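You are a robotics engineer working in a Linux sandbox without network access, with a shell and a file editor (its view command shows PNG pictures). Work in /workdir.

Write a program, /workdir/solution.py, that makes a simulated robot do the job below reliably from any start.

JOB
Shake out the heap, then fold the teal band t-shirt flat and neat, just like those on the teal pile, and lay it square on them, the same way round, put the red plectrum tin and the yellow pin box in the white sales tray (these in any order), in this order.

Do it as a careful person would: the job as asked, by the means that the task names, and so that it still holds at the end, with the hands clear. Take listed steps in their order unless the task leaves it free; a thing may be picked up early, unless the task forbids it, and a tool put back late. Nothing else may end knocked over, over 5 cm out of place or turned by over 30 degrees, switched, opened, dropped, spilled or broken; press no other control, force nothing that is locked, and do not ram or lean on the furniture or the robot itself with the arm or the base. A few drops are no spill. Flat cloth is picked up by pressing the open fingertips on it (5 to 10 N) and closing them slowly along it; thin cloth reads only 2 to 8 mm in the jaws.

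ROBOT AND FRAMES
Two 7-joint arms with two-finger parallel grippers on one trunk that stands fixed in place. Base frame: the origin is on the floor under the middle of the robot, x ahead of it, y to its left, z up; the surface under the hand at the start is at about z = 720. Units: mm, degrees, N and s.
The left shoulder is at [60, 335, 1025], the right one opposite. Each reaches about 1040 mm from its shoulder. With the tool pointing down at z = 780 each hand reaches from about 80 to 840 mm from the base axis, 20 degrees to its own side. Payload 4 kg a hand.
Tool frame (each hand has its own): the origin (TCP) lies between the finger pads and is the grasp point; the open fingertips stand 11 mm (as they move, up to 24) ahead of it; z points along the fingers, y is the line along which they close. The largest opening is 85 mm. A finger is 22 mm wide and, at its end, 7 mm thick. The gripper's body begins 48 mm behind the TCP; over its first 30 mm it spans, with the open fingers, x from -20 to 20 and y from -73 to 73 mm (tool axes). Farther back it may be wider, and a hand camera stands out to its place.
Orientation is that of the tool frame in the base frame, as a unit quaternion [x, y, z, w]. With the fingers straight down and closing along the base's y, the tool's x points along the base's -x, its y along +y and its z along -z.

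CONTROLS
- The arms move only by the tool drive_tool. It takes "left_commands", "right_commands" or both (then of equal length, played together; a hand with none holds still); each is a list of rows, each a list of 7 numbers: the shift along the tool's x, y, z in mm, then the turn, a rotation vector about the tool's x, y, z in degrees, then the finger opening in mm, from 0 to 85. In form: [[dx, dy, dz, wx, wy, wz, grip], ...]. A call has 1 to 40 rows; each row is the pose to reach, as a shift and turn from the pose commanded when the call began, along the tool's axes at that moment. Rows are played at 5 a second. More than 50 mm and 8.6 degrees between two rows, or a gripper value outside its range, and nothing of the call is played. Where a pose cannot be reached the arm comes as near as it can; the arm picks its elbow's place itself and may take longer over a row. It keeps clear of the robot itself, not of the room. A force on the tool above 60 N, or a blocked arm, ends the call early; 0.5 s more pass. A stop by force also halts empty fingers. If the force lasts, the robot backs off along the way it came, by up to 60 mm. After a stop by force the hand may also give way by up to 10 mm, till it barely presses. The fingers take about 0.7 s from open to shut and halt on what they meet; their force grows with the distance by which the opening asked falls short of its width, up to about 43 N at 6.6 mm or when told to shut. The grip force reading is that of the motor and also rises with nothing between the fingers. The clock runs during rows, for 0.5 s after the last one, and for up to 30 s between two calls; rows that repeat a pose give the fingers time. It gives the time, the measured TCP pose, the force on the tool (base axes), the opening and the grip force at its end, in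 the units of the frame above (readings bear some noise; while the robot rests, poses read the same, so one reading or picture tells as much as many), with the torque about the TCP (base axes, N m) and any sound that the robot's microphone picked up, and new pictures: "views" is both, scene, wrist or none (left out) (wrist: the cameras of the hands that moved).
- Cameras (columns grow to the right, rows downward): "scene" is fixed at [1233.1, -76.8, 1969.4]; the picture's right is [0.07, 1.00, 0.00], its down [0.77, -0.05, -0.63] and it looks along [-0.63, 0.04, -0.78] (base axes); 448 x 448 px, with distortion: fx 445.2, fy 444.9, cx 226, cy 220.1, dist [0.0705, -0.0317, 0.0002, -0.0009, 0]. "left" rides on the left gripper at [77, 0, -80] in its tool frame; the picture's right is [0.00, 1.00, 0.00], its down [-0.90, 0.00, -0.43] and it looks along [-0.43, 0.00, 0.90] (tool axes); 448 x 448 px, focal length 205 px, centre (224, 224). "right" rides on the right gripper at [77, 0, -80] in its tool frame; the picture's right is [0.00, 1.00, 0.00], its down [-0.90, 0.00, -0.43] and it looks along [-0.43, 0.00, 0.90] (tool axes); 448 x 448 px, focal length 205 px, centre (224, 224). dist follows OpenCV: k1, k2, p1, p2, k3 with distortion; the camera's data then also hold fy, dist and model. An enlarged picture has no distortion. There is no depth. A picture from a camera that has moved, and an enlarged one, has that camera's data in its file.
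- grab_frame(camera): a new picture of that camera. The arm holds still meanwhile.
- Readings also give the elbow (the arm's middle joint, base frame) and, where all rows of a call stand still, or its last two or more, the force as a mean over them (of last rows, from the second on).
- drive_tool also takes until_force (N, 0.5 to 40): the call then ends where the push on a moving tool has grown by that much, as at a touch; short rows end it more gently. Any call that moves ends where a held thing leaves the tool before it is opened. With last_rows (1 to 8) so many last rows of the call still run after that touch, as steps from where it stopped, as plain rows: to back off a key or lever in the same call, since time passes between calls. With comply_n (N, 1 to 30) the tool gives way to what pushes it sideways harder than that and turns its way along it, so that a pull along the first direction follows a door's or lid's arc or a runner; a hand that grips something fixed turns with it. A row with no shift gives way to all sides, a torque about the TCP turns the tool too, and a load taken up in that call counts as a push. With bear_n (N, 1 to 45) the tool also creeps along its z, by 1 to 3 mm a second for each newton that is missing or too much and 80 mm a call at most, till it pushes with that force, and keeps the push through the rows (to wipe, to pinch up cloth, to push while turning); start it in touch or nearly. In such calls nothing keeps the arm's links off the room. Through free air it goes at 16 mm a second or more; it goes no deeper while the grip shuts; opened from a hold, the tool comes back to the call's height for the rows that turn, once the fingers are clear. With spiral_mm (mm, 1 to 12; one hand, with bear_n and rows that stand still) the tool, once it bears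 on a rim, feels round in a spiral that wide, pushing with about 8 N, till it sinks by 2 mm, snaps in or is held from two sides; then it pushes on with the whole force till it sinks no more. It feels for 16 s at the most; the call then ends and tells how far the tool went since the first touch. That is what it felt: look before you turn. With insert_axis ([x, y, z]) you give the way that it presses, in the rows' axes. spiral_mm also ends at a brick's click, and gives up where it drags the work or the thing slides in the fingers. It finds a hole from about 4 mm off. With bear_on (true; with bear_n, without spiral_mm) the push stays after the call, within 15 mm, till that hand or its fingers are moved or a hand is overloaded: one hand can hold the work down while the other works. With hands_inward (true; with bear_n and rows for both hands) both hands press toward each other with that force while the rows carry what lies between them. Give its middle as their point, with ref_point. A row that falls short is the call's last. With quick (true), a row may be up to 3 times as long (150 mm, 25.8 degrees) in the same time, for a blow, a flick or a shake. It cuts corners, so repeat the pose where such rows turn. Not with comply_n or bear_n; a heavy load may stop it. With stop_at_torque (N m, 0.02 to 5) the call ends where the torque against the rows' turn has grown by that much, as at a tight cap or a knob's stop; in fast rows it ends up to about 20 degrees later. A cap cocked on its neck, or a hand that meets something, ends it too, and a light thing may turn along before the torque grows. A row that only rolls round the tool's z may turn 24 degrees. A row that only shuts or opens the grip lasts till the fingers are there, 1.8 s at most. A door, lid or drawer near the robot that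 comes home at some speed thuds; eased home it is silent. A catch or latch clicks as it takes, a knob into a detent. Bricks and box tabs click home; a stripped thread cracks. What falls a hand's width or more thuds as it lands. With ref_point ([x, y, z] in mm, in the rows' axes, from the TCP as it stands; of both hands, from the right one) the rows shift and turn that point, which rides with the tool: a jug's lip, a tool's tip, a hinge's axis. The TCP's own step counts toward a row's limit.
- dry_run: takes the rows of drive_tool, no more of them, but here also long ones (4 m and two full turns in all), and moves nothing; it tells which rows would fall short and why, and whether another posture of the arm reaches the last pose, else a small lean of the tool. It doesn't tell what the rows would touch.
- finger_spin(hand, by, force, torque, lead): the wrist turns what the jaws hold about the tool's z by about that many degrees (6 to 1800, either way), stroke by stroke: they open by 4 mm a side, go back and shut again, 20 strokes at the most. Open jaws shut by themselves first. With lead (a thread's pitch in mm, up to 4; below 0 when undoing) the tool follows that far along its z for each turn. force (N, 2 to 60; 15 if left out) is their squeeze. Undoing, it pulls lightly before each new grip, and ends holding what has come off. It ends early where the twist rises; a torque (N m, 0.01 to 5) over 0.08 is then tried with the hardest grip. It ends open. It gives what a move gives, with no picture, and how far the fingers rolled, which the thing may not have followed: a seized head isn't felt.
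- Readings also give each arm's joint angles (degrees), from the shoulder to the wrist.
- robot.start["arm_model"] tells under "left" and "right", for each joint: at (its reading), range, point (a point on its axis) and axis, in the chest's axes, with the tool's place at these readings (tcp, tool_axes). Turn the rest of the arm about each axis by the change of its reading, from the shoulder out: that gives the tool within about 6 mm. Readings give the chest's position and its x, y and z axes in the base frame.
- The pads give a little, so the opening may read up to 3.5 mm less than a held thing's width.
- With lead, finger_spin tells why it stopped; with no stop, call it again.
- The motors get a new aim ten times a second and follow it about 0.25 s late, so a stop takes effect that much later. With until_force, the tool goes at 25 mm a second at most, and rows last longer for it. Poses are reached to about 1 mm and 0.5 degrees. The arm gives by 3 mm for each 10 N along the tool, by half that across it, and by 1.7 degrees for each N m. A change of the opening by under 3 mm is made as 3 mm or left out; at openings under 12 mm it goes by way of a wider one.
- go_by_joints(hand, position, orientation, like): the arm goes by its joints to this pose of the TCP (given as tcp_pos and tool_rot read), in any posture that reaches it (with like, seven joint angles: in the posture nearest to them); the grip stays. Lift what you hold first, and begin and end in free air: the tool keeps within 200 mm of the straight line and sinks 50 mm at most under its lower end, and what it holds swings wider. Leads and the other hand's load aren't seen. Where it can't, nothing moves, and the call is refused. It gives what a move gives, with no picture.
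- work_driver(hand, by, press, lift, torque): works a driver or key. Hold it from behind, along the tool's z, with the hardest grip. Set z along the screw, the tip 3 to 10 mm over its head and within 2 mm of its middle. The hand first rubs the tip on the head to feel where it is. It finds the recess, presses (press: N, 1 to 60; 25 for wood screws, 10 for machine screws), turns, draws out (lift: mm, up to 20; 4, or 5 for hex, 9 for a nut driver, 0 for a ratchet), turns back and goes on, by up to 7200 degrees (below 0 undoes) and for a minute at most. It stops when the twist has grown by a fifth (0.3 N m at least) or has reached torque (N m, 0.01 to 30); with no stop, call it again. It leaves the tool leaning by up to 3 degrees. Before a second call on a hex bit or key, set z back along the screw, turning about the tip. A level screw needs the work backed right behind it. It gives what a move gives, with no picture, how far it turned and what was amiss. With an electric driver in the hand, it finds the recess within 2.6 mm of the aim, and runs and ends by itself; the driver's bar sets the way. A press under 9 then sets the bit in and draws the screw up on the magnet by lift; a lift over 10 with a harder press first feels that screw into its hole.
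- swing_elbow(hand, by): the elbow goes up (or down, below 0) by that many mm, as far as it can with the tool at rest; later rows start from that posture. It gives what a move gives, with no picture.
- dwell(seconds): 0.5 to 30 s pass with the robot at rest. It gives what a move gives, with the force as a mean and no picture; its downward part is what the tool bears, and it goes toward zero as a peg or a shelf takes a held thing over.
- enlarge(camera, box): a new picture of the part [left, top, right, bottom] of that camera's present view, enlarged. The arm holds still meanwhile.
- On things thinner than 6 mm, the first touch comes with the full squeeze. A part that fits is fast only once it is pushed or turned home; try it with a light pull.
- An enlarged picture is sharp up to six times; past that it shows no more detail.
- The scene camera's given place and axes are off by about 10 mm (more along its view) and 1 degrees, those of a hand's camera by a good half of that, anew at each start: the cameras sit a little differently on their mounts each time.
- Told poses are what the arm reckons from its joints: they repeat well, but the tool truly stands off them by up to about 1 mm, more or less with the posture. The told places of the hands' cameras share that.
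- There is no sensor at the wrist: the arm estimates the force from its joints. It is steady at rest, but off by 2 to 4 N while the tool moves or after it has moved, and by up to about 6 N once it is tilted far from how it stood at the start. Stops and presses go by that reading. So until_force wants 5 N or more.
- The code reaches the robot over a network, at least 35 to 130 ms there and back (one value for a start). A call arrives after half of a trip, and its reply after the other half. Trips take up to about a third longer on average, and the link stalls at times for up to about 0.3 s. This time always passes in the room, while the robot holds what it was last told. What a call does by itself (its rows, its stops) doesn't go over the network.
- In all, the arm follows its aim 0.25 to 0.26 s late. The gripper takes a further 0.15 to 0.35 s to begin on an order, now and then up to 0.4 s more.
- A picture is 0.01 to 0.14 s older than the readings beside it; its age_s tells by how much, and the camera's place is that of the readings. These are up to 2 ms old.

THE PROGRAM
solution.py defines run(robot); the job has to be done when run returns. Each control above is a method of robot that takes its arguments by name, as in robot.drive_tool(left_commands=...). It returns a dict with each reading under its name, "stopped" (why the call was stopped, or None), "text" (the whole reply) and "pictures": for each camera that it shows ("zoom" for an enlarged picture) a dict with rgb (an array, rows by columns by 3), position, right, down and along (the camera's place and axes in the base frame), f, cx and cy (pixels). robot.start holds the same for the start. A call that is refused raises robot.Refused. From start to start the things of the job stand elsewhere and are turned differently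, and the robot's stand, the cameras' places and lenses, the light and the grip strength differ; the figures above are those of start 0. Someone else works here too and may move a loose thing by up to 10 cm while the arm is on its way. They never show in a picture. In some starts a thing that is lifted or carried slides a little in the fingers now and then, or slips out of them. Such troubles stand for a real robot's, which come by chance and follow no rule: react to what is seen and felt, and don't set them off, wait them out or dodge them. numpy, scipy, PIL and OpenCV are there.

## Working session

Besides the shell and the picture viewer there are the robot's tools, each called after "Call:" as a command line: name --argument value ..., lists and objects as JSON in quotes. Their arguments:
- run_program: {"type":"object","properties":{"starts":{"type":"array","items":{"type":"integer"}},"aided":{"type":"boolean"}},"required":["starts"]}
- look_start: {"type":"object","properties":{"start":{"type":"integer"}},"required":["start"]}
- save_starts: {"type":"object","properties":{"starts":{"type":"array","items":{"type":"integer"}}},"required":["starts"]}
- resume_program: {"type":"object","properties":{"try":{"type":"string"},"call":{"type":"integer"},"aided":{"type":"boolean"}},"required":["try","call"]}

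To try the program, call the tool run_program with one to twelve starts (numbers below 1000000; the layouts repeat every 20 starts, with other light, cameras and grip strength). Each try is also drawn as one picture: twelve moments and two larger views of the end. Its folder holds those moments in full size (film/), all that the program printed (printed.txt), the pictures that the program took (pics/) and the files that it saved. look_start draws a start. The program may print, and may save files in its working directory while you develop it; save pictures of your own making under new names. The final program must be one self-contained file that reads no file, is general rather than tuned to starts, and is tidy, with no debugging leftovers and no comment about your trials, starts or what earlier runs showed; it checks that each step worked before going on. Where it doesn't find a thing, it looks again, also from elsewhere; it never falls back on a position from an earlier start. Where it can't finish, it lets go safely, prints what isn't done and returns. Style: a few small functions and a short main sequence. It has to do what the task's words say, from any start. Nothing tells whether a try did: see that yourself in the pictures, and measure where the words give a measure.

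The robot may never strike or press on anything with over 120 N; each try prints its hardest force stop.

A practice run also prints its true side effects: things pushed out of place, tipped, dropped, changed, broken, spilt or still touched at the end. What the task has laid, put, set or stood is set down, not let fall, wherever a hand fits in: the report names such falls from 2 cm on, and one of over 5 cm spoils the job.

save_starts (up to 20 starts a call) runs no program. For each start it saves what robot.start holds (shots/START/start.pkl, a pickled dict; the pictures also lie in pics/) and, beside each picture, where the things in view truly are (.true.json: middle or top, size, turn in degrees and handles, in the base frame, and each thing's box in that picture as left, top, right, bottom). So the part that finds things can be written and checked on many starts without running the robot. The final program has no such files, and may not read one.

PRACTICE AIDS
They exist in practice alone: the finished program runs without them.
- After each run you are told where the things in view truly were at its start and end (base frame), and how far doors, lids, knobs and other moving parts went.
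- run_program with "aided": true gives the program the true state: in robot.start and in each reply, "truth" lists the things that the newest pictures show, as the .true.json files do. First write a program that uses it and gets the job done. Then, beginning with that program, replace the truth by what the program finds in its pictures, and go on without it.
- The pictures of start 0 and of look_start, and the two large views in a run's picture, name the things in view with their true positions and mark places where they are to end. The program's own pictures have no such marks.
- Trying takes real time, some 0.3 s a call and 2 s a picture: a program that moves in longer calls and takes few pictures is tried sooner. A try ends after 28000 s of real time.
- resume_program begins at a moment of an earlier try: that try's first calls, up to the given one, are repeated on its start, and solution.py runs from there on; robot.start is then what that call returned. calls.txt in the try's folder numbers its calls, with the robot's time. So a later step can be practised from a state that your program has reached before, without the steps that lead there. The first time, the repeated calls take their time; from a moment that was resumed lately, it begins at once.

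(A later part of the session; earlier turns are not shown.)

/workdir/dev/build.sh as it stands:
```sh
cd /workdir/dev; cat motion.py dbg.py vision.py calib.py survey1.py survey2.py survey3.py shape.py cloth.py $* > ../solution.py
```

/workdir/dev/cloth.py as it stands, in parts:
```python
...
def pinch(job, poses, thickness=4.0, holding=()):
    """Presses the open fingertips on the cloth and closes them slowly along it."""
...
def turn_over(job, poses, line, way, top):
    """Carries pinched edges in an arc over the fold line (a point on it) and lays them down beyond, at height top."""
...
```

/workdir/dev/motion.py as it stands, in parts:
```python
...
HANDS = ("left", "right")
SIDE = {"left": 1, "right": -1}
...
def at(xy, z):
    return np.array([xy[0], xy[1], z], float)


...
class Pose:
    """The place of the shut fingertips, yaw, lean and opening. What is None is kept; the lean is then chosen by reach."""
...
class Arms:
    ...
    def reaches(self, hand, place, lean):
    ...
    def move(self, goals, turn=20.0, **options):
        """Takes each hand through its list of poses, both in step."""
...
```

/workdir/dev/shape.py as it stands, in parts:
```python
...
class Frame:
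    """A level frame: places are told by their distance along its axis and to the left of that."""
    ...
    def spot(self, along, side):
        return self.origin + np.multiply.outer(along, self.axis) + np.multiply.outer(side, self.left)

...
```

```bash
cd /workdir; cat dev/vision.py dev/calib.py dev/survey1.py dev/survey2.py dev/survey3.py
```

```text
# ---------------------------------------------------------------- pictures

CAMERA_IN_TOOL = np.array([77.0, 0.0, -80.0]) - TIPS
CAMERA_AXES_IN_TOOL = np.array([[0, 1, 0], [-0.9026, 0, -0.4305], [-0.4305, 0, 0.9026]])
CELL = 2.0


class View:
    """A picture with its camera. The mount's error (shift in mm, turn in degrees, tool axes) is taken out."""

    def __init__(self, picture, hand=None, tool=None, mount=np.zeros(6)):
        self.picture, self.rgb, self.hand, self.tool = picture, picture["rgb"], hand, tool
        self.focal, self.middle = picture["f"], np.array([picture["cx"], picture["cy"]]) - 0.5
        self.correct(mount)

    def correct(self, mount):
        self.origin = np.array(self.picture["position"], float)
        self.axes = np.array([self.picture[k] for k in ("right", "down", "along")], float)
        if self.tool is not None:
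            self.origin = self.origin + self.tool.apply(mount[:3])
            self.axes = Rotation.from_rotvec(self.tool.apply(mount[3:]), degrees=True).apply(self.axes)

    def pixels(self, points):
        seen = (points - self.origin) @ self.axes.T
        return self.middle + self.focal * seen[..., :2] / np.maximum(seen[..., 2:], 1e-3)

    def rays(self, pixels):
        flat = (np.asarray(pixels, float) - self.middle) / self.focal
        return np.concatenate([flat, np.ones_like(flat[..., :1])], axis=-1) @ self.axes

    def on_level(self, pixels, z):
        rays = self.rays(pixels)
        return self.origin[:2] + rays[..., :2] * (z - self.origin[2]) / rays[..., 2:]

    def from_above(self, grid, z):
        """The picture laid on the grid at height z, and where it is neither cut off nor hidden by the fingers."""
        points = np.dstack([grid.points, np.full(grid.points.shape[:2], z)]).astype(np.float32)
        pixels = self.pixels(points).astype(np.float32)
        shown = ((pixels > 0) & (pixels < np.array(self.rgb.shape[1::-1]) - 1)).all(axis=-1)
        if self.tool is not None:
            right, down, along = np.moveaxis((points - self.origin) @ self.tool.apply(CAMERA_AXES_IN_TOOL).T, -1, 0)
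            shown &= (down < 0.1 * along) | ((np.abs(right) < 0.25 * along) & (down < 0.6 * along))
        return cv2.remap(self.rgb, pixels, None, cv2.INTER_LINEAR), shown


class Grid:
    """A square of level cells; rows run along ahead, columns to its left."""

    def __init__(self, middle, half, ahead=(1.0, 0.0), cell=CELL):
        self.cell, self.axes = cell, np.array([ahead, leftward(ahead)], float)
        self.corner = np.asarray(middle, float)[:2] - half * self.axes.sum(axis=0)
        self.points = self.place(np.moveaxis(np.indices((int(2 * half / cell),) * 2), 0, -1))

    def place(self, cells):
        return self.corner + np.asarray(cells) * self.cell @ self.axes

    def cells(self, places):
        return (np.asarray(places) - self.corner) @ self.axes.T / self.cell


def channels(rgb):
    return np.moveaxis(cv2.GaussianBlur(rgb, (3, 3), 0.7).astype(np.float32), -1, 0)


def is_teal(rgb):
    r, g, b = channels(rgb)
    return (g - r > 0.1 * (g + r) + 3) & (b < 1.3 * g) & (b > 0.6 * g)


def is_wood(rgb):
    r, g, b = channels(rgb)
    return (r - b > 0.12 * (r + b)) & (r > 0.95 * g) & (g > 0.52 * r) & (b > 0.22 * r) & (r > 45)


def disc(radius):
    return cv2.getStructuringElement(cv2.MORPH_ELLIPSE, (2 * int(radius) + 1,) * 2)


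def morph(mask, how, radius):
    return cv2.morphologyEx(mask.astype(np.uint8), how, disc(radius)) > 0


def blobs(mask, least):
    """The connected parts with at least so many cells, holes filled, the largest first."""
    count, labels, stats, _ = cv2.connectedComponentsWithStats(mask.astype(np.uint8))
    order = [i for i in np.argsort(-stats[:, cv2.CC_STAT_AREA]) if i and stats[i, cv2.CC_STAT_AREA] >= least]
    return [ndimage.binary_fill_holes(labels == i) for i in order]


class Eyes:
    """Aims the hand cameras and takes their pictures."""

    def __init__(self, arms):
        self.arms, self.mount = arms, {h: np.zeros(6) for h in HANDS}

    def view(self, hand, picture):
        return View(picture, hand, self.arms.rotation(hand), self.mount[hand])

    def whole(self, hand):
        return self.view(hand, self.arms.robot.grab_frame(camera=hand)["pictures"][hand])

    def close_up(self, hand, target, radius):
        tool = self.arms.rotation(hand)
        rim = np.array([target + at(radius * heading(a), 0) for a in range(0, 360, 30)])
        seen = tool.inv().apply(rim - self.arms.place(hand)) - CAMERA_IN_TOOL
        seen = seen @ CAMERA_AXES_IN_TOOL.T
        lens = self.arms.lens[hand]
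        pixels = lens["middle"] + lens["focal"] * seen[:, :2] / np.maximum(seen[:, 2:], 1)
        side = int(np.clip(np.ptp(pixels, axis=0).max(), lens["size"] / 6, lens["size"]))
        corner = np.clip((pixels.min(axis=0) + pixels.max(axis=0) - side) / 2, 0, lens["size"] - side).astype(int)
        reply = self.arms.robot.enlarge(camera=hand, box=[*corner.tolist(), *(corner + side).tolist()])
        return self.view(hand, reply["pictures"]["zoom"])

    def aim(self, hand, target, offset, yaw):
        """The pose with the camera at target + offset, or as near as the arm gets, looking at target."""
        camera = target + np.asarray(offset, float)
        inward = -at(self.arms.outward(hand, camera), 0)
        for back, up in sorted(product(range(-100, 500, 20), range(-100, 201, 20)), key=lambda s: np.hypot(*s)):
            spot = camera + back * inward + [0, 0, up]
            sight = unit(target - spot)
            lean = unit(sight[:2]) * np.degrees(np.arccos(-sight[2])) - 7 * heading(yaw)
            place = spot - tool_rotation(yaw, lean).apply(CAMERA_IN_TOOL)
            if self.arms.reaches(hand, place, lean):
                return Pose(place, yaw, lean, 85)
        raise Trouble(f"the {hand} camera cannot be aimed at {target.round()}")


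def shared_marks(first, second, grid, z):
    """Pixels of the same marks in two views, and for those on bare wood the direction across its grain (else zero)."""
    maps, usable, wood = [], True, True
    for view in (first, second):
        rgb, shown = view.from_above(grid, z)
        tone = np.log(channels(rgb).sum(axis=0) + 20)
        maps.append(np.clip(128 + 500 * (tone - cv2.GaussianBlur(tone, (0, 0), 8)), 0, 255).astype(np.uint8))
        usable, wood = usable & morph(shown, cv2.MORPH_ERODE, 10), wood & morph(is_wood(rgb), cv2.MORPH_ERODE, 10)
    marks = cv2.goodFeaturesToTrack(maps[0], 300, 0.001, 12, mask=usable.astype(np.uint8), blockSize=9)
    if marks is None:
        return np.zeros((3, 0, 2))
    there, found, _ = cv2.calcOpticalFlowPyrLK(*maps, marks, None, winSize=(21, 21))
    back = cv2.calcOpticalFlowPyrLK(*maps[::-1], there, None, winSize=(21, 21))[0]
    marks, there, back = (cells[:, 0, ::-1] for cells in (marks, there, back))
    index = tuple(marks.astype(int).T)
    across = wood[index][:, None] * cv2.cornerEigenValsAndVecs(maps[0], 21, 5)[index][:, [3, 2]]
    good = (found[:, 0] > 0) & (np.linalg.norm(back - marks, axis=1) < 0.3)
    good &= np.abs(((there - marks) * across).sum(axis=1)) * grid.cell < 26
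    places = [np.insert(grid.place(cells[good]), 2, z, axis=1) for cells in (marks, there)]
    return first.pixels(places[0]), second.pixels(places[1]), across[good] @ grid.axes


def mount_errors(pairs, table):
    """The errors of both camera mounts that make the rays to shared marks meet, those on wood at the table."""
    def misfit(errors, slack):
        mounts, gaps = dict(zip(HANDS, errors.reshape(2, 6))), [errors / likely]
        for first, second, here, there, across in pairs:
            for view in (first, second):
                view.correct(mounts[view.hand])
            apart = ((first.on_level(here, table) - second.on_level(there, table)) * across).sum(axis=1)
            normal = np.cross(first.rays(here), second.rays(there))
            skew = normal @ (second.origin - first.origin) / np.linalg.norm(normal, axis=1)
            gaps.append(np.arctan(np.where(across.any(axis=1), apart, skew) / slack))
        return np.concatenate(gaps)

    errors, likely = np.zeros(12), np.tile([5, 5, 5, 0.5, 0.5, 0.5], 2)
    for slack in (10, 4, 2):
        errors = optimize.least_squares(misfit, errors, args=(slack,), max_nfev=12).x
    return dict(zip(HANDS, errors.reshape(2, 6)))


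def teal_things(views, table):
    """Rough places of the heap (teal with bare table round it) and the pile (teal with a board round it)."""
    grid, found = Grid((300, 0), 1200, cell=6), []
    for view in views:
        rgb, shown = view.from_above(grid, table + 55)
        wood = is_wood(rgb)
        for blob in blobs(morph(is_teal(rgb) & shown, cv2.MORPH_CLOSE, 1), 9000 / 36):
            ring = morph(blob, cv2.MORPH_DILATE, 6) & ~morph(blob, cv2.MORPH_DILATE, 1) & shown
            around = morph(blob, cv2.MORPH_DILATE, 25) & ~blob & shown
            if wood[around].mean() > 0.3:
                found.append((wood[ring].mean(), grid.points[blob].mean(axis=0)))
    bare, heap = max(found, key=lambda f: f[0], default=(0, None))
    piles = [place for share, place in found if share < 0.6 and np.linalg.norm(place - heap) > 300]
    return (heap, np.median(piles, axis=0)) if bare > 0.6 and piles else None


def near_edge(views, heap, pile, table):
    """The direction into the table and the point of its near edge before the gap between heap and pile."""
    middle = (heap + pile) / 2
    grid = Grid(middle, 360, leftward(unit(pile - heap)) * np.sign(leftward(pile - heap) @ middle), 3)
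    step, count = 0, 0
    for view in views:
        rgb, shown = view.from_above(grid, table)
        r, g, b = np.log(channels(rgb) + 6)
        shown = morph(shown & ~is_teal(rgb), cv2.MORPH_ERODE, 3)
        step, count = step + shown * np.clip(np.gradient(2 * r - b, axis=0), -0.1, 0.1), count + shown
    offsets, lines = grid.points - middle, []
    for turn in np.arange(-25, 25, 0.5):
        ahead = heading(bearing(grid.axes[0]) + turn)
        gap = np.abs(offsets @ leftward(ahead)) < 250
        rows = np.clip(offsets[gap] @ ahead / -3, 0, 120).astype(int)
        rise = np.bincount(rows, step[gap], 121) / (np.bincount(rows, count[gap], 121) + 60)
        lines += [(rise[row], -3 * (row + 0.5), ahead) for row in range(1, 120)]
    strongest = max(line[0] for line in lines)
    first = max(depth for rise, depth, _ in lines if rise > 0.6 * strongest)
    _, depth, ahead = max((line for line in lines if line[1] > first - 20), key=lambda line: line[0])
    return ahead, middle + depth * ahead


def things_on_table(views, grid, table, bare):
    """The cells that more of the views than not show in another colour than the bare place has."""
    votes = 0
    for view in views:
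        rgb, shown = view.from_above(grid, table)
        r, g, b = np.log(channels(rgb) + 4)
        sample = shown & (np.linalg.norm(grid.points - bare, axis=-1) < 120)
        if sample.any():
            warm, green = r - b, g - 0.62 * r - 0.38 * b
            glare = (g > np.median(g[sample]) + 0.1) & (warm > 0.05)
            odd = (warm < 0.5 * np.median(warm[sample])) & ~glare | (np.abs(green - np.median(green[sample])) > 0.13)
            votes = votes + shown * np.where(odd, 1.01, -1)
    return votes > 0


class Bench:
    """The table top. Places on it are told by their depth from the near edge and their distance left of the origin."""

    def __init__(self, z, ahead, origin, views):
        self.z, self.ahead, self.left, self.origin = z, ahead, leftward(ahead), origin
        self.grid = Grid(origin + 400 * ahead, 700, ahead, 4)
        self.things = things_on_table(views, self.grid, z, origin + 150 * ahead) & (self.depth(self.grid.points) > 20)
        self.things = morph(self.things, cv2.MORPH_OPEN, 1)
        self.board = self.things

    def sort_things(self, heap, pile):
        """Forgets the heap and notes which of the other things is the board."""
        count, labels = cv2.connectedComponents(self.things.astype(np.uint8))
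        near = [np.isin(labels, labels[self.things & (np.linalg.norm(self.grid.points - p, axis=-1) < 60)]) for p in (heap, pile)]
        self.things, self.board = self.things & ~near[0], ndimage.binary_fill_holes(near[1])
        self.gaps = ndimage.distance_transform_edt(~(self.things | self.board)) * self.grid.cell

    def lookup(self, layer, places):
        return ndimage.map_coordinates(layer.astype(float), np.moveaxis(self.grid.cells(places), -1, 0), order=1, mode="nearest")

    def clearance(self, places):
        return self.lookup(self.gaps, np.reshape(places, (-1, 2))).min()

    def depth(self, places):
        return (np.asarray(places)[..., :2] - self.origin) @ self.ahead

    def spot(self, depth, side):
        return self.origin + depth * self.ahead + side * self.left

    def above(self, place, height):
        return at(place, self.z + height)


def feel_table(arms, hand, place, guess):
    arms.move({hand: [Pose(at(place, guess + 100), grip=0), Pose(at(place, guess + 30))], OTHER[hand]: [rest_pose(arms, OTHER[hand], guess)]})
    start = arms.pose(hand)
    path = [Pose(start.place - [0, 0, 5 * k], start.yaw, start.lean, 0) for k in range(1, 17)]
    if not arms.play({hand: path}, until_force=7)["stopped"]:
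        raise Trouble("the table was not felt")
    return arms.place(hand)[2] - tip_drop(start.lean)


def tip_drop(lean):
    """How far the edge of a leaning fingertip is below its middle."""
    return 11 * np.sin(np.radians(np.hypot(*lean)))


def rest_pose(arms, hand, table):
    place = at(arms.shoulder[hand][:2] + [380, SIDE[hand] * 120], table + 380)
    return Pose(place, arms.easy_yaw(hand, place), None, 85)


def look_down(eyes, target, left, radius, hands=HANDS):
    """Close-ups of target by the hands, from either side above it."""
    arms = eyes.arms
    offset = {h: at(SIDE[h] * 170 * left * (len(hands) - 1), 200 + 0.9 * radius) for h in hands}
    arms.move({h: [Pose(at(arms.place(h), max(arms.place(h)[2], target[2] + 110))),
                   eyes.aim(h, target, offset[h], arms.easy_yaw(h, target + offset[h], left))] for h in hands})
    return [eyes.close_up(h, target, radius) for h in hands]


def survey(arms, eyes, start):
    """Finds heap and pile, takes the cameras' errors out and maps the table between the two."""
    pictures = start["pictures"]
    found = teal_things([eyes.view(h, pictures[h]) for h in HANDS] + [View(pictures["scene"])], TABLE_GUESS)
    if found is None:
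        raise Trouble("the heap and the pile were not found")
    heap, pile = found
    middle, left = (heap + pile) / 2, unit(heap - pile) * np.sign(leftward(pile) @ heap)
    ahead = -leftward(left)
    targets = dict(zip(HANDS, sorted((heap, pile), key=lambda p: -p @ left)))
    near = {h: [] for h in HANDS}
    for turn, depth, inward in ((-90, -100, 0), (90, 50, 0), (0, 0, 110)):
        arms.move({h: [eyes.aim(h, at(p, TABLE_GUESS), at(depth * ahead - SIDE[h] * inward * left, 440),
                                arms.easy_yaw(h, p) + SIDE[h] * turn)] for h, p in targets.items()})
        for h, p in targets.items():
            near[h].append(eyes.close_up(h, at(p, TABLE_GUESS + 30), 240))
    wide = look_down(eyes, at(middle + 40 * ahead, TABLE_GUESS), left, 360) + [eyes.whole(h) for h in HANDS]
    hand = min(HANDS, key=lambda h: abs(np.linalg.norm(middle - arms.shoulder[h][:2]) - 500))
    table = feel_table(arms, hand, middle, TABLE_GUESS)
    pairs = [(a, b, targets[h]) for h in HANDS for a, b in combinations(near[h], 2)] + [(*wide[:2], middle)]
    eyes.mount = mount_errors([(a, b, *shared_marks(a, b, Grid(p, 350), table)) for a, b, p in pairs], table)
    for view in wide:
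        view.correct(eyes.mount[view.hand])
    bench = Bench(table, *near_edge(wide[2:], heap, pile, table), wide)
    bench.sort_things(heap, pile)
    return bench, heap, pile
```

```bash
cd /workdir; cat dev/shape.py dev/cloth.py dev/e6.py
```

```text
# ---------------------------------------------------------------- the shirt's outline

HALF_SHIRT = np.array([(1, 0), (8, 30), (15, 44), (1, 60), (-31, 128), (-85, 250), (-171, 198), (-161, 157), (-420, 156), (-420, 0)], float)
SHIRT = np.vstack([HALF_SHIRT, HALF_SHIRT[-2:0:-1] * [1, -1]])
HEM, HALF_WIDTH = -420.0, 156.0


class Frame:
    """A level frame: places are told by their distance along its axis and to the left of that."""

    def __init__(self, origin, axis):
        self.origin, self.axis, self.left = np.asarray(origin, float), unit(axis), leftward(unit(axis))

    def spot(self, along, side):
        return self.origin + np.multiply.outer(along, self.axis) + np.multiply.outer(side, self.left)

    def local(self, places):
        return (np.asarray(places)[..., :2] - self.origin) @ np.array([self.axis, self.left]).T


class Outline:
    """The shirt as seen from above."""

    def __init__(self, views, bench, middle, height=3):
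        self.grid = Grid(middle, 480, bench.ahead)
        allowed = (bench.depth(self.grid.points) > 0) & (bench.lookup(bench.board, self.grid.points) < 0.5)
        cloth, bare, printed = False, False, []
        for view in views:
            rgb, shown = view.from_above(self.grid, bench.z + height)
            teal = is_teal(rgb) & shown & allowed
            filled = ndimage.binary_fill_holes(morph(teal, cv2.MORPH_CLOSE, 2))
            cloth, bare = cloth | filled, bare | (shown & ~filled)
            printed.append(np.sum(filled & ~teal & (rgb[..., 0] > 0.9 * rgb[..., 1])) * CELL ** 2)
        parts = blobs(morph(cloth & ~bare, cv2.MORPH_OPEN, 1), 5000 / CELL ** 2)
        if not parts:
            raise Trouble("the shirt is not in sight")
        self.mask = min(parts, key=lambda part: np.linalg.norm(self.grid.points[part].mean(axis=0) - middle))
        self.points, self.print_shows = self.grid.points[self.mask], max(printed) > 1500
        self.inside = CELL * (ndimage.distance_transform_edt(self.mask) - ndimage.distance_transform_edt(~self.mask))

    def depth_in(self, places):
        return ndimage.map_coordinates(self.inside, np.moveaxis(self.grid.cells(places), -1, 0), order=1, mode="nearest")

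    def tip(self, score):
        """The point of the cloth that scores highest, and the direction from there into the cloth."""
        corner = self.points[np.argmax(score(self.points))]
        return corner, unit(self.points[np.linalg.norm(self.points - corner, axis=1) < 50].mean(axis=0) - corner)

    def hem(self, ahead):
        """The frame at the middle of the near end, its width, and how nearly that end has the shape of the shirt's hem."""
        fits = []
        for turn in range(-40, 41):
            frame = Frame(np.zeros(2), heading(bearing(ahead) + turn))
            along, side = frame.local(self.points[::3]).T
            end = np.percentile(along, 0.5)
            band = side[along < end + 140]
            low, high = np.percentile(band, [1, 99])
            filled = 3 * len(band) * CELL ** 2 / (140 * max(high - low + 6, 2 * HALF_WIDTH - 20))
            fits.append((filled * min(1, (2 * HALF_WIDTH + 20) / (high - low)), Frame(frame.spot(end, (low + high) / 2), frame.axis)))
        return max(fits, key=lambda fit: fit[0])

    def shirt_frame(self, hem):
        """The frame at the neck in which the flat shirt fits this outline best."""
        rim = np.vstack([np.linspace(a, b, int(np.linalg.norm(b - a) / 8) + 1, endpoint=False)
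                         for a, b in zip(SHIRT, np.roll(SHIRT, -1, axis=0))])
        rim = rim[(np.abs(rim[:, 1]) < 170) & (rim[:, 0] > HEM + 30)]

        def placed(p):
            return Frame(p[:2], heading(p[2]))

        fit = np.array([*hem.spot(-HEM - 10, 0), bearing(hem.axis)])
        for slack in (30, 10, 4):
            fit = optimize.least_squares(lambda p: np.arctan(self.depth_in(placed(p).spot(*rim.T)) / slack), fit,
                                         diff_step=None, x_scale=[1, 1, 0.3], max_nfev=25).x
        return placed(fit)

    def reach(self, frame, along, side):
        """How far the cloth extends to one side of the frame's axis, at that distance along it."""
        a, b = frame.local(self.points).T
        return (side * b[np.abs(a - along) < 6]).max(initial=0)


def box_round(points, axis, play=20):
    """The frame at the middle of the tightest box round the points that lies near axis, and its length and width."""
    boxes = []
    for turn in np.arange(-play, play + 0.1, 0.5):
        frame = Frame(np.zeros(2), heading(bearing(axis) + turn))
        low, high = np.percentile(frame.local(points), [1, 99], axis=0)
        boxes.append((Frame(frame.spot(*(low + high) / 2), frame.axis), (high - low) / 0.98))
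    return min(boxes, key=lambda box: box[1].prod())


# ---------------------------------------------------------------- handling cloth

PINCH_WIDTH = 36.0


class Job:
    """What the steps share: arms, cameras, the table and the place on it where the hem is to lie."""

    def __init__(self, arms, eyes, bench, heap, pile):
        self.arms, self.eyes, self.bench, self.heap, self.pile = arms, eyes, bench, heap, pile
        self.work = work_place(arms, bench)

    def look(self, middle=None, radius=340, hands=HANDS, height=3):
        middle = self.work.spot(200, 0) if middle is None else middle
        views = look_down(self.eyes, self.bench.above(middle, 0), self.bench.left, radius, hands)
        return Outline(views, self.bench, middle, height)

    def rest(self, hand):
        return [Pose(self.arms.place(hand) + [0, 0, 60]), rest_pose(self.arms, hand, self.bench.z)]


def work_place(arms, bench):
    """The frame at the hem that leaves the flat shirt the most room within easy reach."""
    rim = np.array([(0, 170), (120, 170), (250, 170), (255, 205), (295, 230), (335, 250), (350, 210), (370, 170), (400, 110)])
    rim = np.vstack([rim, rim * [1, -1]])

    def cost(frame):
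        places = frame.spot(*rim.T)
        crowding = np.maximum(0, 45 - bench.lookup(bench.gaps, places)) * (1 + 2 * bench.lookup(bench.board, places))
        spans = np.array([np.linalg.norm(frame.spot([20, 320], SIDE[h] * np.array([140, 215])) - arms.shoulder[h][:2], axis=1)
                          for h in HANDS])
        return (np.sqrt(np.mean(crowding ** 2)) + 0.1 * max(0, spans.max() - 740) + 0.5 * max(0, 370 - spans.min())
                + 0.02 * bench.depth(frame.origin))

    return min((Frame(bench.spot(depth, side), bench.ahead) for depth in range(35, 200, 15) for side in range(-150, 151, 10)), key=cost)


def pinch_pose(job, hand, place, closing):
    """The pose on the table that closes most nearly along that line, leans least and keeps clear of things."""
    arms, choices = job.arms, []
    for turn in range(-120, 121, 5):
        yaw = arms.easy_yaw(hand, place, closing) + turn
        lean = arms.least_lean(hand, job.bench.above(place, 0), -heading(yaw), most=55)
        if lean is not None:
            fingers = job.bench.clearance([place + way * (PINCH_WIDTH / 2 + 8) * heading(yaw + 90) for way in (-1, 0, 1)])
            camera = job.bench.lookup(job.bench.board, np.array([place - 80 * heading(yaw)]))[0]
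            cost = abs((turn + 90) % 180 - 90) + 0.7 * np.hypot(*lean) + 4 * max(0, 20 - fingers) + 60 * camera
            choices.append((cost, Pose(job.bench.above(place, tip_drop(lean)), yaw, lean, PINCH_WIDTH)))
    if not choices:
        raise Trouble(f"the {hand} hand does not reach the cloth")
    return min(choices, key=lambda choice: choice[0])[1]


def pinch(job, poses, thickness=4.0, holding=()):
    """Presses the open fingertips on the cloth and closes them slowly along it."""
    arms = job.arms
    goals = {h: [Pose(p.place + [0, 0, rise], p.yaw, p.lean, p.grip) for rise in (70, thickness + 3)] for h, p in poses.items()}
    arms.move({**{h: job.rest(h) for h in HANDS if h not in holding}, **goals})
    paths = {}
    for hand in poses:
        p = arms.pose(hand)
        openings = [p.grip, *np.linspace(p.grip, 14, 5)[1:], 0, 0, 0]
        paths[hand] = [Pose(p.place + at(k % 2 * heading(p.yaw), 0), p.yaw, p.lean, opening) for k, opening in enumerate(openings, 1)]
    arms.play(paths, bear_n=7)
    check_hold(arms, poses)


def check_hold(arms, hands):
    for hand in hands:
        if arms.opening(hand) < 0.8:
            raise Trouble(f"the {hand} hand holds no cloth")


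def let_go(job, ways, width=PINCH_WIDTH):
    """Opens the hands and draws each away along its way, then up."""
    goals = {}
    for hand, way in ways.items():
        p = job.arms.pose(hand)
        goals[hand] = [Pose(grip=width), Pose(), Pose(p.place + at(way, 0), None, p.lean, step=25),
                       Pose(p.place + at(1.3 * np.asarray(way), 80), None, p.lean)]
    job.arms.move(goals)


def shake(job, hands, way):
    rests = {h: job.arms.pose(h) for h in hands}
    job.arms.move({h: [Pose(p.place + share * np.asarray(way), None, p.lean) for share in (1, 1, -1, -1, 1, 1, -1, -1, 0, 0)]
                   for h, p in rests.items()})
    check_hold(job.arms, hands)


def take_heap(job, hand):
    """Takes hold of the heap's top, a little lower each time the fingers come up empty."""
    arms, bench = job.arms, job.bench
    for height in (60, 40, 20, 5):
        job.heap = job.look(job.heap, 200, [hand], 45).points.mean(axis=0)
        place = bench.above(job.heap, height)
        arms.move({hand: [Pose(place + [0, 0, 90], grip=50), Pose(place)] + [Pose(place - [0, 0, k], grip=0) for k in range(1, 6)]})
        if arms.opening(hand) > 0.8:
            return
    raise Trouble("the heap could not be taken up")


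def string_out(job, hand, length):
    """Lifts the shirt by one hand, shakes it and draws it out along the table; the other hand takes the trailing tip."""
    arms, bench, other = job.arms, job.bench, OTHER[hand]
    middle = Frame(bench.spot(135, (job.work.origin - bench.origin) @ bench.left + 70 * np.sign((job.heap - job.pile) @ bench.left)), bench.ahead)
    start, end = (middle.spot(0, way * SIDE[hand] * (length / 2 - 20)) for way in (-1, 1))
    lifted = bench.above(start + 0.15 * (end - start), length + 20)
    arms.move({hand: [Pose(arms.place(hand) + [0, 0, 0.4 * length], step=60), Pose(lifted, arms.easy_yaw(hand, lifted), step=80)],
               other: job.rest(other)})
    shake(job, [hand], [0, 0, 35])
    arms.move({hand: [Pose(bench.above(start + 0.15 * (end - start), 0.85 * length), step=60),
                      Pose(bench.above(end, 25), arms.easy_yaw(hand, end), step=60)]})
    check_hold(arms, [hand])
    outline = job.look(start + 0.2 * (end - start), 230, [other], 8)
    corner, inward = outline.tip(lambda points: np.linalg.norm(points - end, axis=1))
    pinch(job, {other: pinch_pose(job, other, corner + 18 * inward, leftward(inward))}, 12, holding=[hand])


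def spread(job):
    """Lifts the shirt stretched between both hands, shakes it and draws it onto the table, away from the robot."""
    arms, bench = job.arms, job.bench
    half = 0.49 * np.linalg.norm(arms.place("left")[:2] - arms.place("right")[:2])

    def both(along, height, step=60):
        places = {h: bench.above(job.work.spot(along, SIDE[h] * half), height) for h in HANDS}
        return {h: Pose(p, arms.easy_yaw(h, p, bench.left), -15 * SIDE[h] * bench.left, step=step) for h, p in places.items()}

    move_both(arms, {h: Pose(arms.place(h) + [0, 0, 150], step=50) for h in HANDS}, both(20, 400))
    shake(job, HANDS, at(45 * bench.ahead, 0))
    move_both(arms, both(-50, 330), both(370, 60))
    check_hold(arms, HANDS)
    let_go(job, {h: np.zeros(2) for h in HANDS})


def move_both(arms, *stages):
    arms.move({h: [stage[h] for stage in stages] for h in HANDS})


def lay_from_hem(job, outline, hem):
    """Lifts the shirt by the corners of its hem and lays it out flat toward the robot."""
    arms, bench, poses = job.arms, job.bench, {}
    for hand in HANDS:
        corner, _ = outline.tip(lambda p: hem.local(p) @ [-1, SIDE[hand]] - 1000 * (hem.local(p)[:, 0] > 120))
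        if VARIANT["hem"] == 0:
            poses[hand] = pinch_pose(job, hand, corner + 13 * hem.axis - 16 * SIDE[hand] * hem.left, hem.left)
        else:
            poses[hand] = pinch_pose(job, hand, corner + 16 * hem.axis - 13 * SIDE[hand] * hem.left, hem.axis)
    pinch(job, poses)
    line = poses["left"].place[:2] - poses["right"].place[:2]
    half, turn = np.linalg.norm(line) / 2, wrap(bearing(job.work.left) - bearing(line))

    def both(along, height, tilt=0, step=60):
        return {h: Pose(bench.above(job.work.spot(along, SIDE[h] * half), height), poses[h].yaw + turn, tilt * job.work.axis, step=step)
                for h in HANDS}

    farthest = max(along for along in range(200, 471, 10)
                   if all(arms.least_lean(h, p.place, most=85) is not None for h, p in both(along, 450).items()))
    move_both(arms, {h: Pose(arms.place(h) + at(60 * hem.axis, 120), step=50) for h in HANDS}, both(farthest - 60, 450),
              both(farthest, 450, step=20), *[both(farthest, 450)] * 3, both(farthest - 10, 425, step=30),
              both(70, 62, 25), both(12, 8, 25, 25))
    check_hold(arms, HANDS)
    let_go(job, {h: -30 * job.work.axis for h in HANDS})


def flaws(outline, frame):
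    """How far the outline falls short of the flat shirt's at collar, sides and hem, and how much of each sleeve is missing."""
    parts = {"collar": [(1, 0), (8, 40), (0, 60), (-15, 94)], "sides": [(a, HALF_WIDTH) for a in (-190, -260, -330)],
             "hem": [(HEM, b) for b in (0, 50, 100, 130)], "sleeves": [(-75, 200), (-110, 210), (-150, 190)]}
    return {name: -outline.depth_in(frame.spot(*np.vstack([spots, np.multiply(spots, [1, -1])]).T)).round() for name, spots in parts.items()}


def lay_flat(job):
    first = min(HANDS, key=lambda h: -SIDE[h] * (job.heap - job.pile) @ job.bench.left)
    take_heap(job, first)
    string_out(job, first, 340)
    let_go(job, {first: np.zeros(2)})
    string_out(job, OTHER[first], 540)
    spread(job)
    lays = 0
    for _ in range(4):
        outline = job.look()
        likeness, hem = outline.hem(job.bench.ahead)
        log("likeness", round(likeness, 2), "print", outline.print_shows, "hem", hem.origin.round(), round(bearing(hem.axis)))
        if likeness > 0.91:
            frame = outline.shirt_frame(hem)
            short = flaws(outline, frame)
            log({k: v.tolist() for k, v in short.items()})
            if lays >= 2 or lays and max(short["collar"].max(), short["sides"].max(), short["hem"].max() - 10, short["sleeves"].max()) < 14:
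                return outline, frame
            lay_from_hem(job, outline, hem)
            lays += 1
        else:
            apex = outline.tip(lambda p: -job.bench.depth(p))
            end = outline.tip(lambda p: np.linalg.norm(p - apex[0], axis=1))
            ends = sorted((apex, end), key=lambda tip: -tip[0] @ job.bench.left)
            pinch(job, {h: pinch_pose(job, h, corner + 18 * inward, leftward(inward)) for h, (corner, inward) in zip(HANDS, ends)}, 8)
            spread(job)
    raise Trouble("the shirt would not lie flat")


# ---------------------------------------------------------------- folding

def turn_over(job, poses, line, way, top):
    """Carries pinched edges in an arc over the fold line (a point on it) and lays them down beyond, at height top."""
    arms, goals = job.arms, {}
    for hand, p in poses.items():
        flap = (line - p.place[:2]) @ way - PINCH_WIDTH / 2
        arc = [(PINCH_WIDTH / 2 + flap * (1 - np.cos(a)), 0.75 * flap * np.sin(a) + top * a / np.pi) for a in np.linspace(0, np.pi, 9)[1:]]
        goals[hand] = [Pose(p.place + at(travel * way, rise), p.yaw, p.lean, step=50) for travel, rise in arc]
    arms.move(goals)
    check_hold(arms, poses)
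    let_go(job, {h: 40 * way for h in poses}, 30)


def edge_along(outline, start, way):
    """The last place on the cloth, going from start along way."""
    places = start + np.outer(np.arange(0, 300.0), way)
    return places[np.argmax(outline.depth_in(places) < 0)]


def fold_sides(job, outline, frame, half):
    for hand in HANDS:
        outward = unit(frame.spot(-30, SIDE[hand] * 95) - frame.origin)
        place = edge_along(outline, frame.spot(-70, SIDE[hand] * 110), outward) - 16 * outward
        while job.bench.clearance(place + 26 * outward) < 18:
            place = place - 5 * outward
        poses = {hand: pinch_pose(job, hand, place, SIDE[hand] * frame.left if VARIANT["sleeve"] == 0 else frame.axis)}
        pinch(job, poses)
        turn_over(job, poses, frame.spot(0, SIDE[hand] * half), -SIDE[hand] * frame.left, 14)
    outline = job.look()
    for hand in HANDS:
        end = edge_along(outline, frame.spot(-300, SIDE[hand] * 110), -frame.axis)
        outward = SIDE[hand] * frame.left
        poses = {hand: pinch_pose(job, hand, edge_along(outline, end + 30 * frame.axis, outward) - 14 * outward, outward)}
        pinch(job, poses)
        turn_over(job, poses, frame.spot(0, SIDE[hand] * (half - 4)), -outward, 10)


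def fold_in_half(job, frame, length):
    arms = job.arms
    outline = job.look(frame.spot(-200, 0), 270)
    strip, size = box_round(outline.points, frame.axis, 10)
    log("strip", size.round(), frame.local(strip.origin).round(), round(wrap(bearing(strip.axis) - bearing(frame.axis)), 1))
    poses = {}
    for hand in HANDS:
        place = edge_along(outline, strip.spot(-100, SIDE[hand] * 62), -strip.axis) + 16 * strip.axis
        lean = -15 * SIDE[hand] * strip.left
        poses[hand] = Pose(job.bench.above(place, tip_drop(lean)), bearing(strip.axis) + SIDE[hand] * 270, lean, PINCH_WIDTH)
    pinch(job, poses, 10)
    turn_over(job, poses, strip.spot(size[0] / 2 - length + 6, 0), strip.axis, 24)
    return Frame(strip.spot(size[0] / 2 - length / 2, 0), strip.axis)


def stack(job, packet, pile, top):
    """Takes the folded shirt by its fold, turns it round and lays it face up on the pile."""
    arms, hand = job.arms, "right"
    outline = job.look(packet.origin, 200, height=10)
    packet, size = box_round(outline.points, packet.axis)
    log("packet", size.round(), packet.origin.round(), round(bearing(packet.axis), 1))
    place = edge_along(outline, packet.origin, -packet.axis) + VARIANT["inset"] * packet.axis
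    held = Pose(job.bench.above(place, 0), bearing(packet.axis) - 90, np.zeros(2), VARIANT["width"])
    pinch(job, {hand: held}, 16)
    hang, yaw = size[0] - 15, held.yaw - 180 + wrap(bearing(pile.axis) - bearing(packet.axis))
    far = at(pile.spot(size[0] / 2 + 5, 0), top + hang + 35)
    arms.move({hand: [Pose(held.place + at(40 * packet.axis, 90), step=40), Pose(held.place + at(0.7 * hang * packet.axis, hang), step=40),
                      Pose(at(held.place[:2] + 0.7 * hang * packet.axis, far[2]), step=40), Pose(far, yaw, step=45), Pose(), Pose(), Pose()]}, turn=14)
    job.arms.robot.enlarge(camera="scene", box=[0, 0, 448, 448])
    arms.move({hand: [Pose(far - [0, 0, 30], step=20), Pose(at(pile.spot(-size[0] / 2 + 45, 0), top + 45), None, 30 * pile.axis, step=30),
                      Pose(at(pile.spot(-size[0] / 2 + 15, 0), top + 14), None, 30 * pile.axis, step=15)]})
    check_hold(arms, [hand])
    let_go(job, {hand: -35 * pile.axis})
VARIANT = {}
def run(robot):
    robot = Spy(robot); arms = Arms(robot); eyes = Eyes(arms)
    c = truth(robot.start)["centre"]
    k = int(np.argmin([np.linalg.norm(np.subtract(c[:2], q)) for q in [(496, 383), (669, 402), (388, 468), (371, 114), (577, 356), (327, 638)]]))
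    VARIANT.update(hem=k % 2, sleeve=int(k in (2, 3)), inset=[16, 16, 25, 25, 8, 8][k], width=[45, 45, 60, 60, 45, 45][k]); log(VARIANT)
    try:
        job = Job(arms, eyes, *survey(arms, eyes, robot.start))
        log("table", job.bench.z, job.bench.origin, job.bench.ahead, "work", job.work.origin, eyes.mount)
        _pickle.dump((job.bench.__dict__ | {"grid": None}, job.heap, job.pile, eyes.mount), open("bench.pkl", "wb"))
        P = max((t for t in robot.seen if t["name"] == "folded teal t-shirt"), key=lambda t: t["centre"][2])
        outline, frame = lay_flat(job)
        fold_sides(job, outline, frame, 91)
        packet = fold_in_half(job, frame, 232)
        pile = Frame(P["centre"][:2], heading(P["yaw"] + 90))
        stack(job, packet, pile, 810)
        look_down(eyes, at(pile.origin, 830), pile.left, 190, ["right"])
        arms.move({"right": [eyes.aim("right", at(pile.origin, 810), at(260 * pile.left - 100 * pile.axis, 160), -180)]})
        eyes.close_up("right", at(pile.origin, 810), 170)
    except Trouble as trouble:
        log("TROUBLE", trouble); print(trouble)
        arms.move({h: [Pose(grip=60), Pose(arms.place(h) + [0, 0, 100])] for h in HANDS}); job.look()
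```

```bash
cd /workdir; cat dev/dry.py dev/fake.py dev/off.py dev/pm.py dev/vis.py dev/mont.py; ls runs; ls runs/006_start0
```

```text
"""Runs the sequence on the kinematic stand-in with made-up outlines."""
import sys, os, pickle, numpy as np, cv2, traceback
sys.path[:0] = ['/workdir/dev', '/workdir']; os.chdir('/workdir/tmp')
import fake, solution as S
from scipy.spatial.transform import Rotation
def load(run, k):
    p, t = pickle.load(open(f'/workdir/runs/{run}/pic{k:03d}.pkl', 'rb'))
    v = S.View(p, p['hand'], Rotation.from_quat(p['tool'])); v.all = p['all']; return v
real_survey, real_outline = S.survey, S.Outline.__init__
for n in [int(a) for a in sys.argv[1:]] or [0, 1, 2, 3, 5, 7, 9, 13, 15, 16, 18, 19]:
    R = fake.Fake(n); V = {k: load(f'006_start{n}', k) for k in (7, 9, 17, 18, 19, 20)}
    th = V[7].all + V[9].all; R.st['truth'] = th
    heap, pile = (np.array(max((t for t in th if t['name'] == m), key=lambda t: t['centre'][2])['centre'][:2]) for m in ('teal band t-shirt', 'folded teal t-shirt'))
    state = dict(k=0)
    def survey(arms, eyes, start):
        S.feel_table = lambda *a: 720.; S.mount_errors = lambda *a: eyes.mount; S.shared_marks = lambda *a: ()
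        ne, to = S.near_edge, S.things_on_table
        S.near_edge = lambda v, h, p, t: ne([V[17], V[19]], h, p, t); S.things_on_table = lambda v, *a: to([V[k] for k in (17, 18, 19, 20)], *a)
        try: return real_survey(arms, eyes, start)
        finally: S.near_edge, S.things_on_table = ne, to
    S.survey = survey
    jobs = []; J0 = getattr(S, 'J0', S.Job.__init__); S.J0 = J0
    def init(s, *a): J0(s, *a); jobs.append(s)
    S.Job.__init__ = init
    def outline(s, views, bench, middle, height=3):
        job = jobs[-1]; k = state['k']; state['k'] += 1; s.grid = S.Grid(middle, 480, bench.ahead); F = S.Frame(job.work.spot(420, 0), job.work.axis)
        circle = lambda c, r: np.array([c + r * S.heading(a) for a in range(0, 360, 20)])
        rect = lambda a0, a1, w: F.spot(np.array([a0, a1, a1, a0]), np.array([w, w, -w, -w]))
        caller = [f.name for f in traceback.extract_stack()]
        if 'take_heap' in caller: poly = circle(heap, 90)
        elif 'string_out' in caller: poly = circle(middle, 100)
        elif 'fold_in_half' in caller: poly = rect(-420, 10, 94)
        elif 'stack' in caller: poly = rect(-220, 10, 94)
        else: poly = F.spot(*S.SHIRT.T)
        m = np.zeros(s.grid.points.shape[:2], 'u1'); cv2.fillPoly(m, [s.grid.cells(poly)[:, ::-1].round().astype('i4')], 1)
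        s.mask = m > 0; s.points = s.grid.points[s.mask]; s.print_shows = False
        s.inside = 2 * (S.ndimage.distance_transform_edt(s.mask) - S.ndimage.distance_transform_edt(~s.mask))
    S.Outline.__init__ = outline
    try:
        S.run(R); j = jobs[-1]; print(n, 'done t', round(R.t), 'work', j.work.origin.round(), 'depth', j.bench.depth(j.work.origin).round())
    except Exception as e: print(n, traceback.format_exc(limit=-3))
"""Kinematic stand-in for the robot: checks row limits only."""
import pickle, json, numpy as np
from scipy.spatial.transform import Rotation as R
class Fake:
    class Refused(Exception): pass
    def __init__(s, n):
        s.start = pickle.load(open(f'/workdir/shots/{n}/start.pkl', 'rb'))
        th = []
        for c in ['scene', 'left', 'right']: th += json.load(open(f'/workdir/shots/{n}/pics/000_{c}.true.json'))['things']
        s.start['truth'] = th; s.st = dict(s.start); s.st['text'] = ''; s.t = 0
    def drive_tool(s, views=None, quick=False, **kw):
        for h in ('left', 'right'):
            rows = kw.get(h + '_commands')
            if not rows: continue
            assert len(rows) <= 40
            p0 = np.array(s.st[h + '_tcp_pos']); r0 = R.from_quat(s.st[h + '_tool_rot']); pp, rp = np.zeros(3), R.identity(); q7 = s.st[h + '_joint angles'][6]
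            sh = np.array([60, 335 if h == 'left' else -335]); az = lambda p: np.degrees(np.arctan2(p[1] - sh[1], p[0] - sh[0]))
            for row in rows:
                p, r = np.array(row[:3]), R.from_rotvec(row[3:6], degrees=True)
                k = 3 if quick else 1
                assert np.linalg.norm(p - pp) <= 50 * k and np.degrees((rp.inv() * r).magnitude()) <= 8.6 * k, (h, np.linalg.norm(p - pp), np.degrees((rp.inv() * r).magnitude()))
                q7 += (1 if h == 'left' else -1) * ((rp.inv() * r).as_rotvec(degrees=True)[2] + az(p0 + r0.apply(p)) - az(p0 + r0.apply(pp)))
                pp, rp = p, r
            s.st[h + '_tcp_pos'] = (p0 + r0.apply(pp)).round(1).tolist(); s.st[h + '_tool_rot'] = (r0 * rp).as_quat().tolist(); s.st[h + '_opening'] = max(rows[-1][6], 3.0)
            s.st[h + '_joint angles'] = [0] * 6 + [q7]; n = len(rows)
        s.t += 0.2 * n + 0.6; s.st['time_s'] = round(s.t, 1)
        return dict(s.st, pictures={})
    def pic(s, h):
        r = R.from_quat(s.st[h + '_tool_rot']); p = dict(s.start['pictures'][h])
        if h != 'scene':
            p.update(position=np.array(s.st[h + '_tcp_pos']) + r.apply([77, 0, -80]), right=r.apply([0, 1, 0]), down=r.apply([-.9026, 0, -.4305]), along=r.apply([-.4305, 0, .9026]))
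        return p
    def grab_frame(s, camera): return dict(s.st, pictures={camera: s.pic(camera) if camera != 'scene' else s.start['pictures']['scene']})
    def enlarge(s, camera, box): return dict(s.st, pictures={'zoom': s.pic(camera) if camera != 'scene' else s.start['pictures']['scene']})
    def dwell(s, seconds): return dict(s.st, pictures={})
import pickle, json, glob, sys
exec(open('/workdir/dev/motion.py').read()+open('/workdir/dev/vision.py').read())
def load(run, k):
    p, t = pickle.load(open(f'/workdir/runs/{run}/pic{k:03d}.pkl', 'rb'))
    v = View(p, p['hand'], Rotation.from_quat(p['tool']) if p['tool'] else None); v.all = p.get('all'); v.shirt = t
    return v
def thing(vs, name, key='centre'):
    c = [t for v in vs for t in v.all or [] if t['name'] == name]
    return max(c, key=lambda t: t.get('centre', [0, 0, 0])[2])[key] if c else None
def sheet(ims, cols, out):
    ims = list(ims)
    while len(ims) % cols: ims.append(np.zeros_like(ims[0]))
    cv2.imwrite(out, np.vstack([np.hstack(ims[i:i + cols]) for i in range(0, len(ims), cols)])[..., ::-1])
def up(im): return np.ascontiguousarray(im[::-1, ::-1])
S6 = [0, 1, 2, 3, 5, 7, 9, 13, 15, 16, 18, 19]
import sys, pickle, numpy as np, cv2
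out, cols, size = sys.argv[1], int(sys.argv[2]), int(sys.argv[3]); ims = []
for f in sys.argv[4:]:
    try: im = cv2.resize(pickle.load(open(f, 'rb'))[0]['rgb'], (size, size), interpolation=cv2.INTER_AREA)
    except FileNotFoundError: im = np.zeros((size, size, 3), 'u1')
    cv2.putText(im, f.replace('runs/', '').replace('.pkl', ''), (3, 12), 0, .4, (255, 255, 0), 1); ims.append(im)
while len(ims) % cols: ims.append(np.zeros_like(ims[0]))
cv2.imwrite(out, np.vstack([np.hstack(ims[i:i + cols]) for i in range(0, len(ims), cols)])[..., ::-1])
import sys, glob, pickle, numpy as np, cv2
def project(pic, pts):
    d = pts - pic["position"]; z = np.maximum(d @ pic["along"], 1e-3)
    return pic["cx"] + pic["f"] * (d @ pic["right"]) / z, pic["cy"] + pic["f"] * (d @ pic["down"]) / z
def top(pic, c, half=330, cell=1.5, z=724):
    g = np.arange(half, -half, -cell)
    X, Y = np.meshgrid(c[0] + g, c[1] + g, indexing="ij")
    u, v = project(pic, np.dstack([X, Y, np.full_like(X, z)]))
    return cv2.remap(pic["rgb"], (u - .5).astype("f4"), (v - .5).astype("f4"), cv2.INTER_CUBIC)
def tile(f, cell=1.5, half=330):
    p, t = pickle.load(open(f, 'rb')); c = t['centre']
    im = top(p, c, half, cell).copy()
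    for k, q in enumerate(t['own_corners'] + [t['neck']]):
        px = (int((c[1] + half - q[1]) / cell), int((c[0] + half - q[0]) / cell))
        cv2.circle(im, px, 2, (255, 0, 255), -1); cv2.putText(im, '0123n'[k], (px[0] + 4, px[1]), 0, .5, (255, 255, 0), 1)
    cv2.putText(im, f.replace('runs/', '') + f" {t['lies_open']}", (3, 12), 0, .4, (255, 255, 255), 1)
    return im
def grid(ims, cols, out):
    while len(ims) % cols: ims.append(np.zeros_like(ims[0]))
    cv2.imwrite(out, np.vstack([np.hstack(ims[i:i + cols]) for i in range(0, len(ims), cols)])[..., ::-1])
if __name__ == '__main__':
    grid([tile(f, float(sys.argv[3])) for f in sys.argv[4:]], int(sys.argv[2]), sys.argv[1])
import sys, numpy as np
from PIL import Image, ImageDraw
def mont(files, out, cols=4, size=448):
    rows=(len(files)+cols-1)//cols
    M=Image.new('RGB',(cols*size,rows*size))
    for i,f in enumerate(files):
        im=Image.open(f).convert('RGB'); 
        if im.size!=(size,size): 
            k=size/max(im.size); im=im.resize((int(im.size[0]*k),int(im.size[1]*k)),Image.LANCZOS)
        ImageDraw.Draw(im).text((3,3),f.replace('runs/','').replace('/pics',''),fill=(255,255,0))
        M.paste(im,((i%cols)*size,(i//cols)*size))
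    M.save(out)
if __name__=='__main__':
    mont(sys.argv[4:],sys.argv[1],int(sys.argv[2]),int(sys.argv[3]))
002_start0
003_start0
003_start10
003_start6
003_start8
004_start0
004_start10
004_start11
004_start12
004_start20
004_start26
004_start6
004_start8
005_start0
005_start10
005_start11
005_start12
005_start6
005_start8
006_start0
006_start1
006_start13
006_start15
006_start16
006_start18
006_start19
006_start2
006_start3
006_start5
006_start7
006_start9
calls.txt
film
film.png
log.txt
pic002.pkl
pic003.pkl
pic004.pkl
pic005.pkl
pic007.pkl
pic008.pkl
pic009.pkl
pic010.pkl
pic012.pkl
pic013.pkl
pic014.pkl
pic015.pkl
pic017.pkl
pic018.pkl
pic019.pkl
pic020.pkl
pics
printed.txt
solution.py
```

View /workdir/start0/pics/000_scene.png

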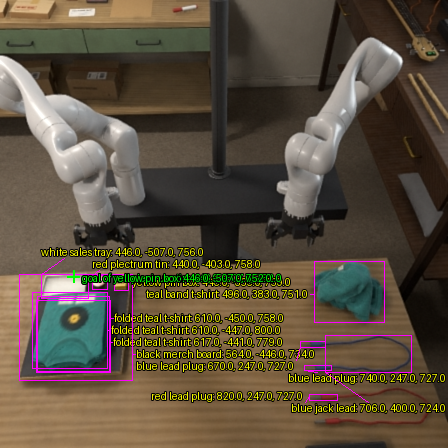

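```bash
cd /workdir; python3 - <<'E'
import re
s=open('dev/cloth.py').read()
s=s.replace("0.1 * max(0, spans.max() - 740) + 0.5 * max(0, 370 - spans.min())","0.15 * max(0, spans.max() - 720) + 0.5 * max(0, 320 - spans.min())")
s=s.replace("""    pinch(job, poses, 10)
    turn_over(job, poses, strip.spot(size[0] / 2 - length + 6, 0), strip.axis, 24)
""","""    pinch(job, poses, 10)
    spans = [np.linalg.norm(strip.spot(size[0] / 2, SIDE[h] * 62) - arms.shoulder[h][:2]) for h in HANDS]
    pull = max(p for p in range(0, 150, 10) if p == 0 or p < max(spans) - 780 and all(
        arms.reaches(h, q.place - at(p * strip.axis, -25), q.lean) for h, q in poses.items()))
    if pull:
        for p in poses.values():
            p.place = p.place - at(pull * strip.axis, 0)
        arms.move({h: [Pose(p.place + [0, 0, 12], p.yaw, p.lean, step=25)] for h, p in poses.items()})
        strip = Frame(strip.spot(-pull, 0), strip.axis)
    turn_over(job, poses, strip.spot(size[0] / 2 - length + 6, 0), strip.axis, 24)
""")
open('dev/cloth.py','w').write(s)
E
sh dev/build.sh e6.py; python3 dev/dry.py 0 5 7 9 2 18 13 19
```

```text
0 done t 132 work [441. -82.] depth 65.0
5 done t 136 work [600. -76.] depth 35.0
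7 done t 132 work [318.  30.] depth 35.0
9 done t 134 work [ 341. -305.] depth 65.0
2 done t 133 work [497. -67.] depth 35.0
18 done t 134 work [361. 126.] depth 140.0
13 done t 134 work [621. -38.] depth 50.0
19 done t 133 work [ 561. -114.] depth 35.0
```

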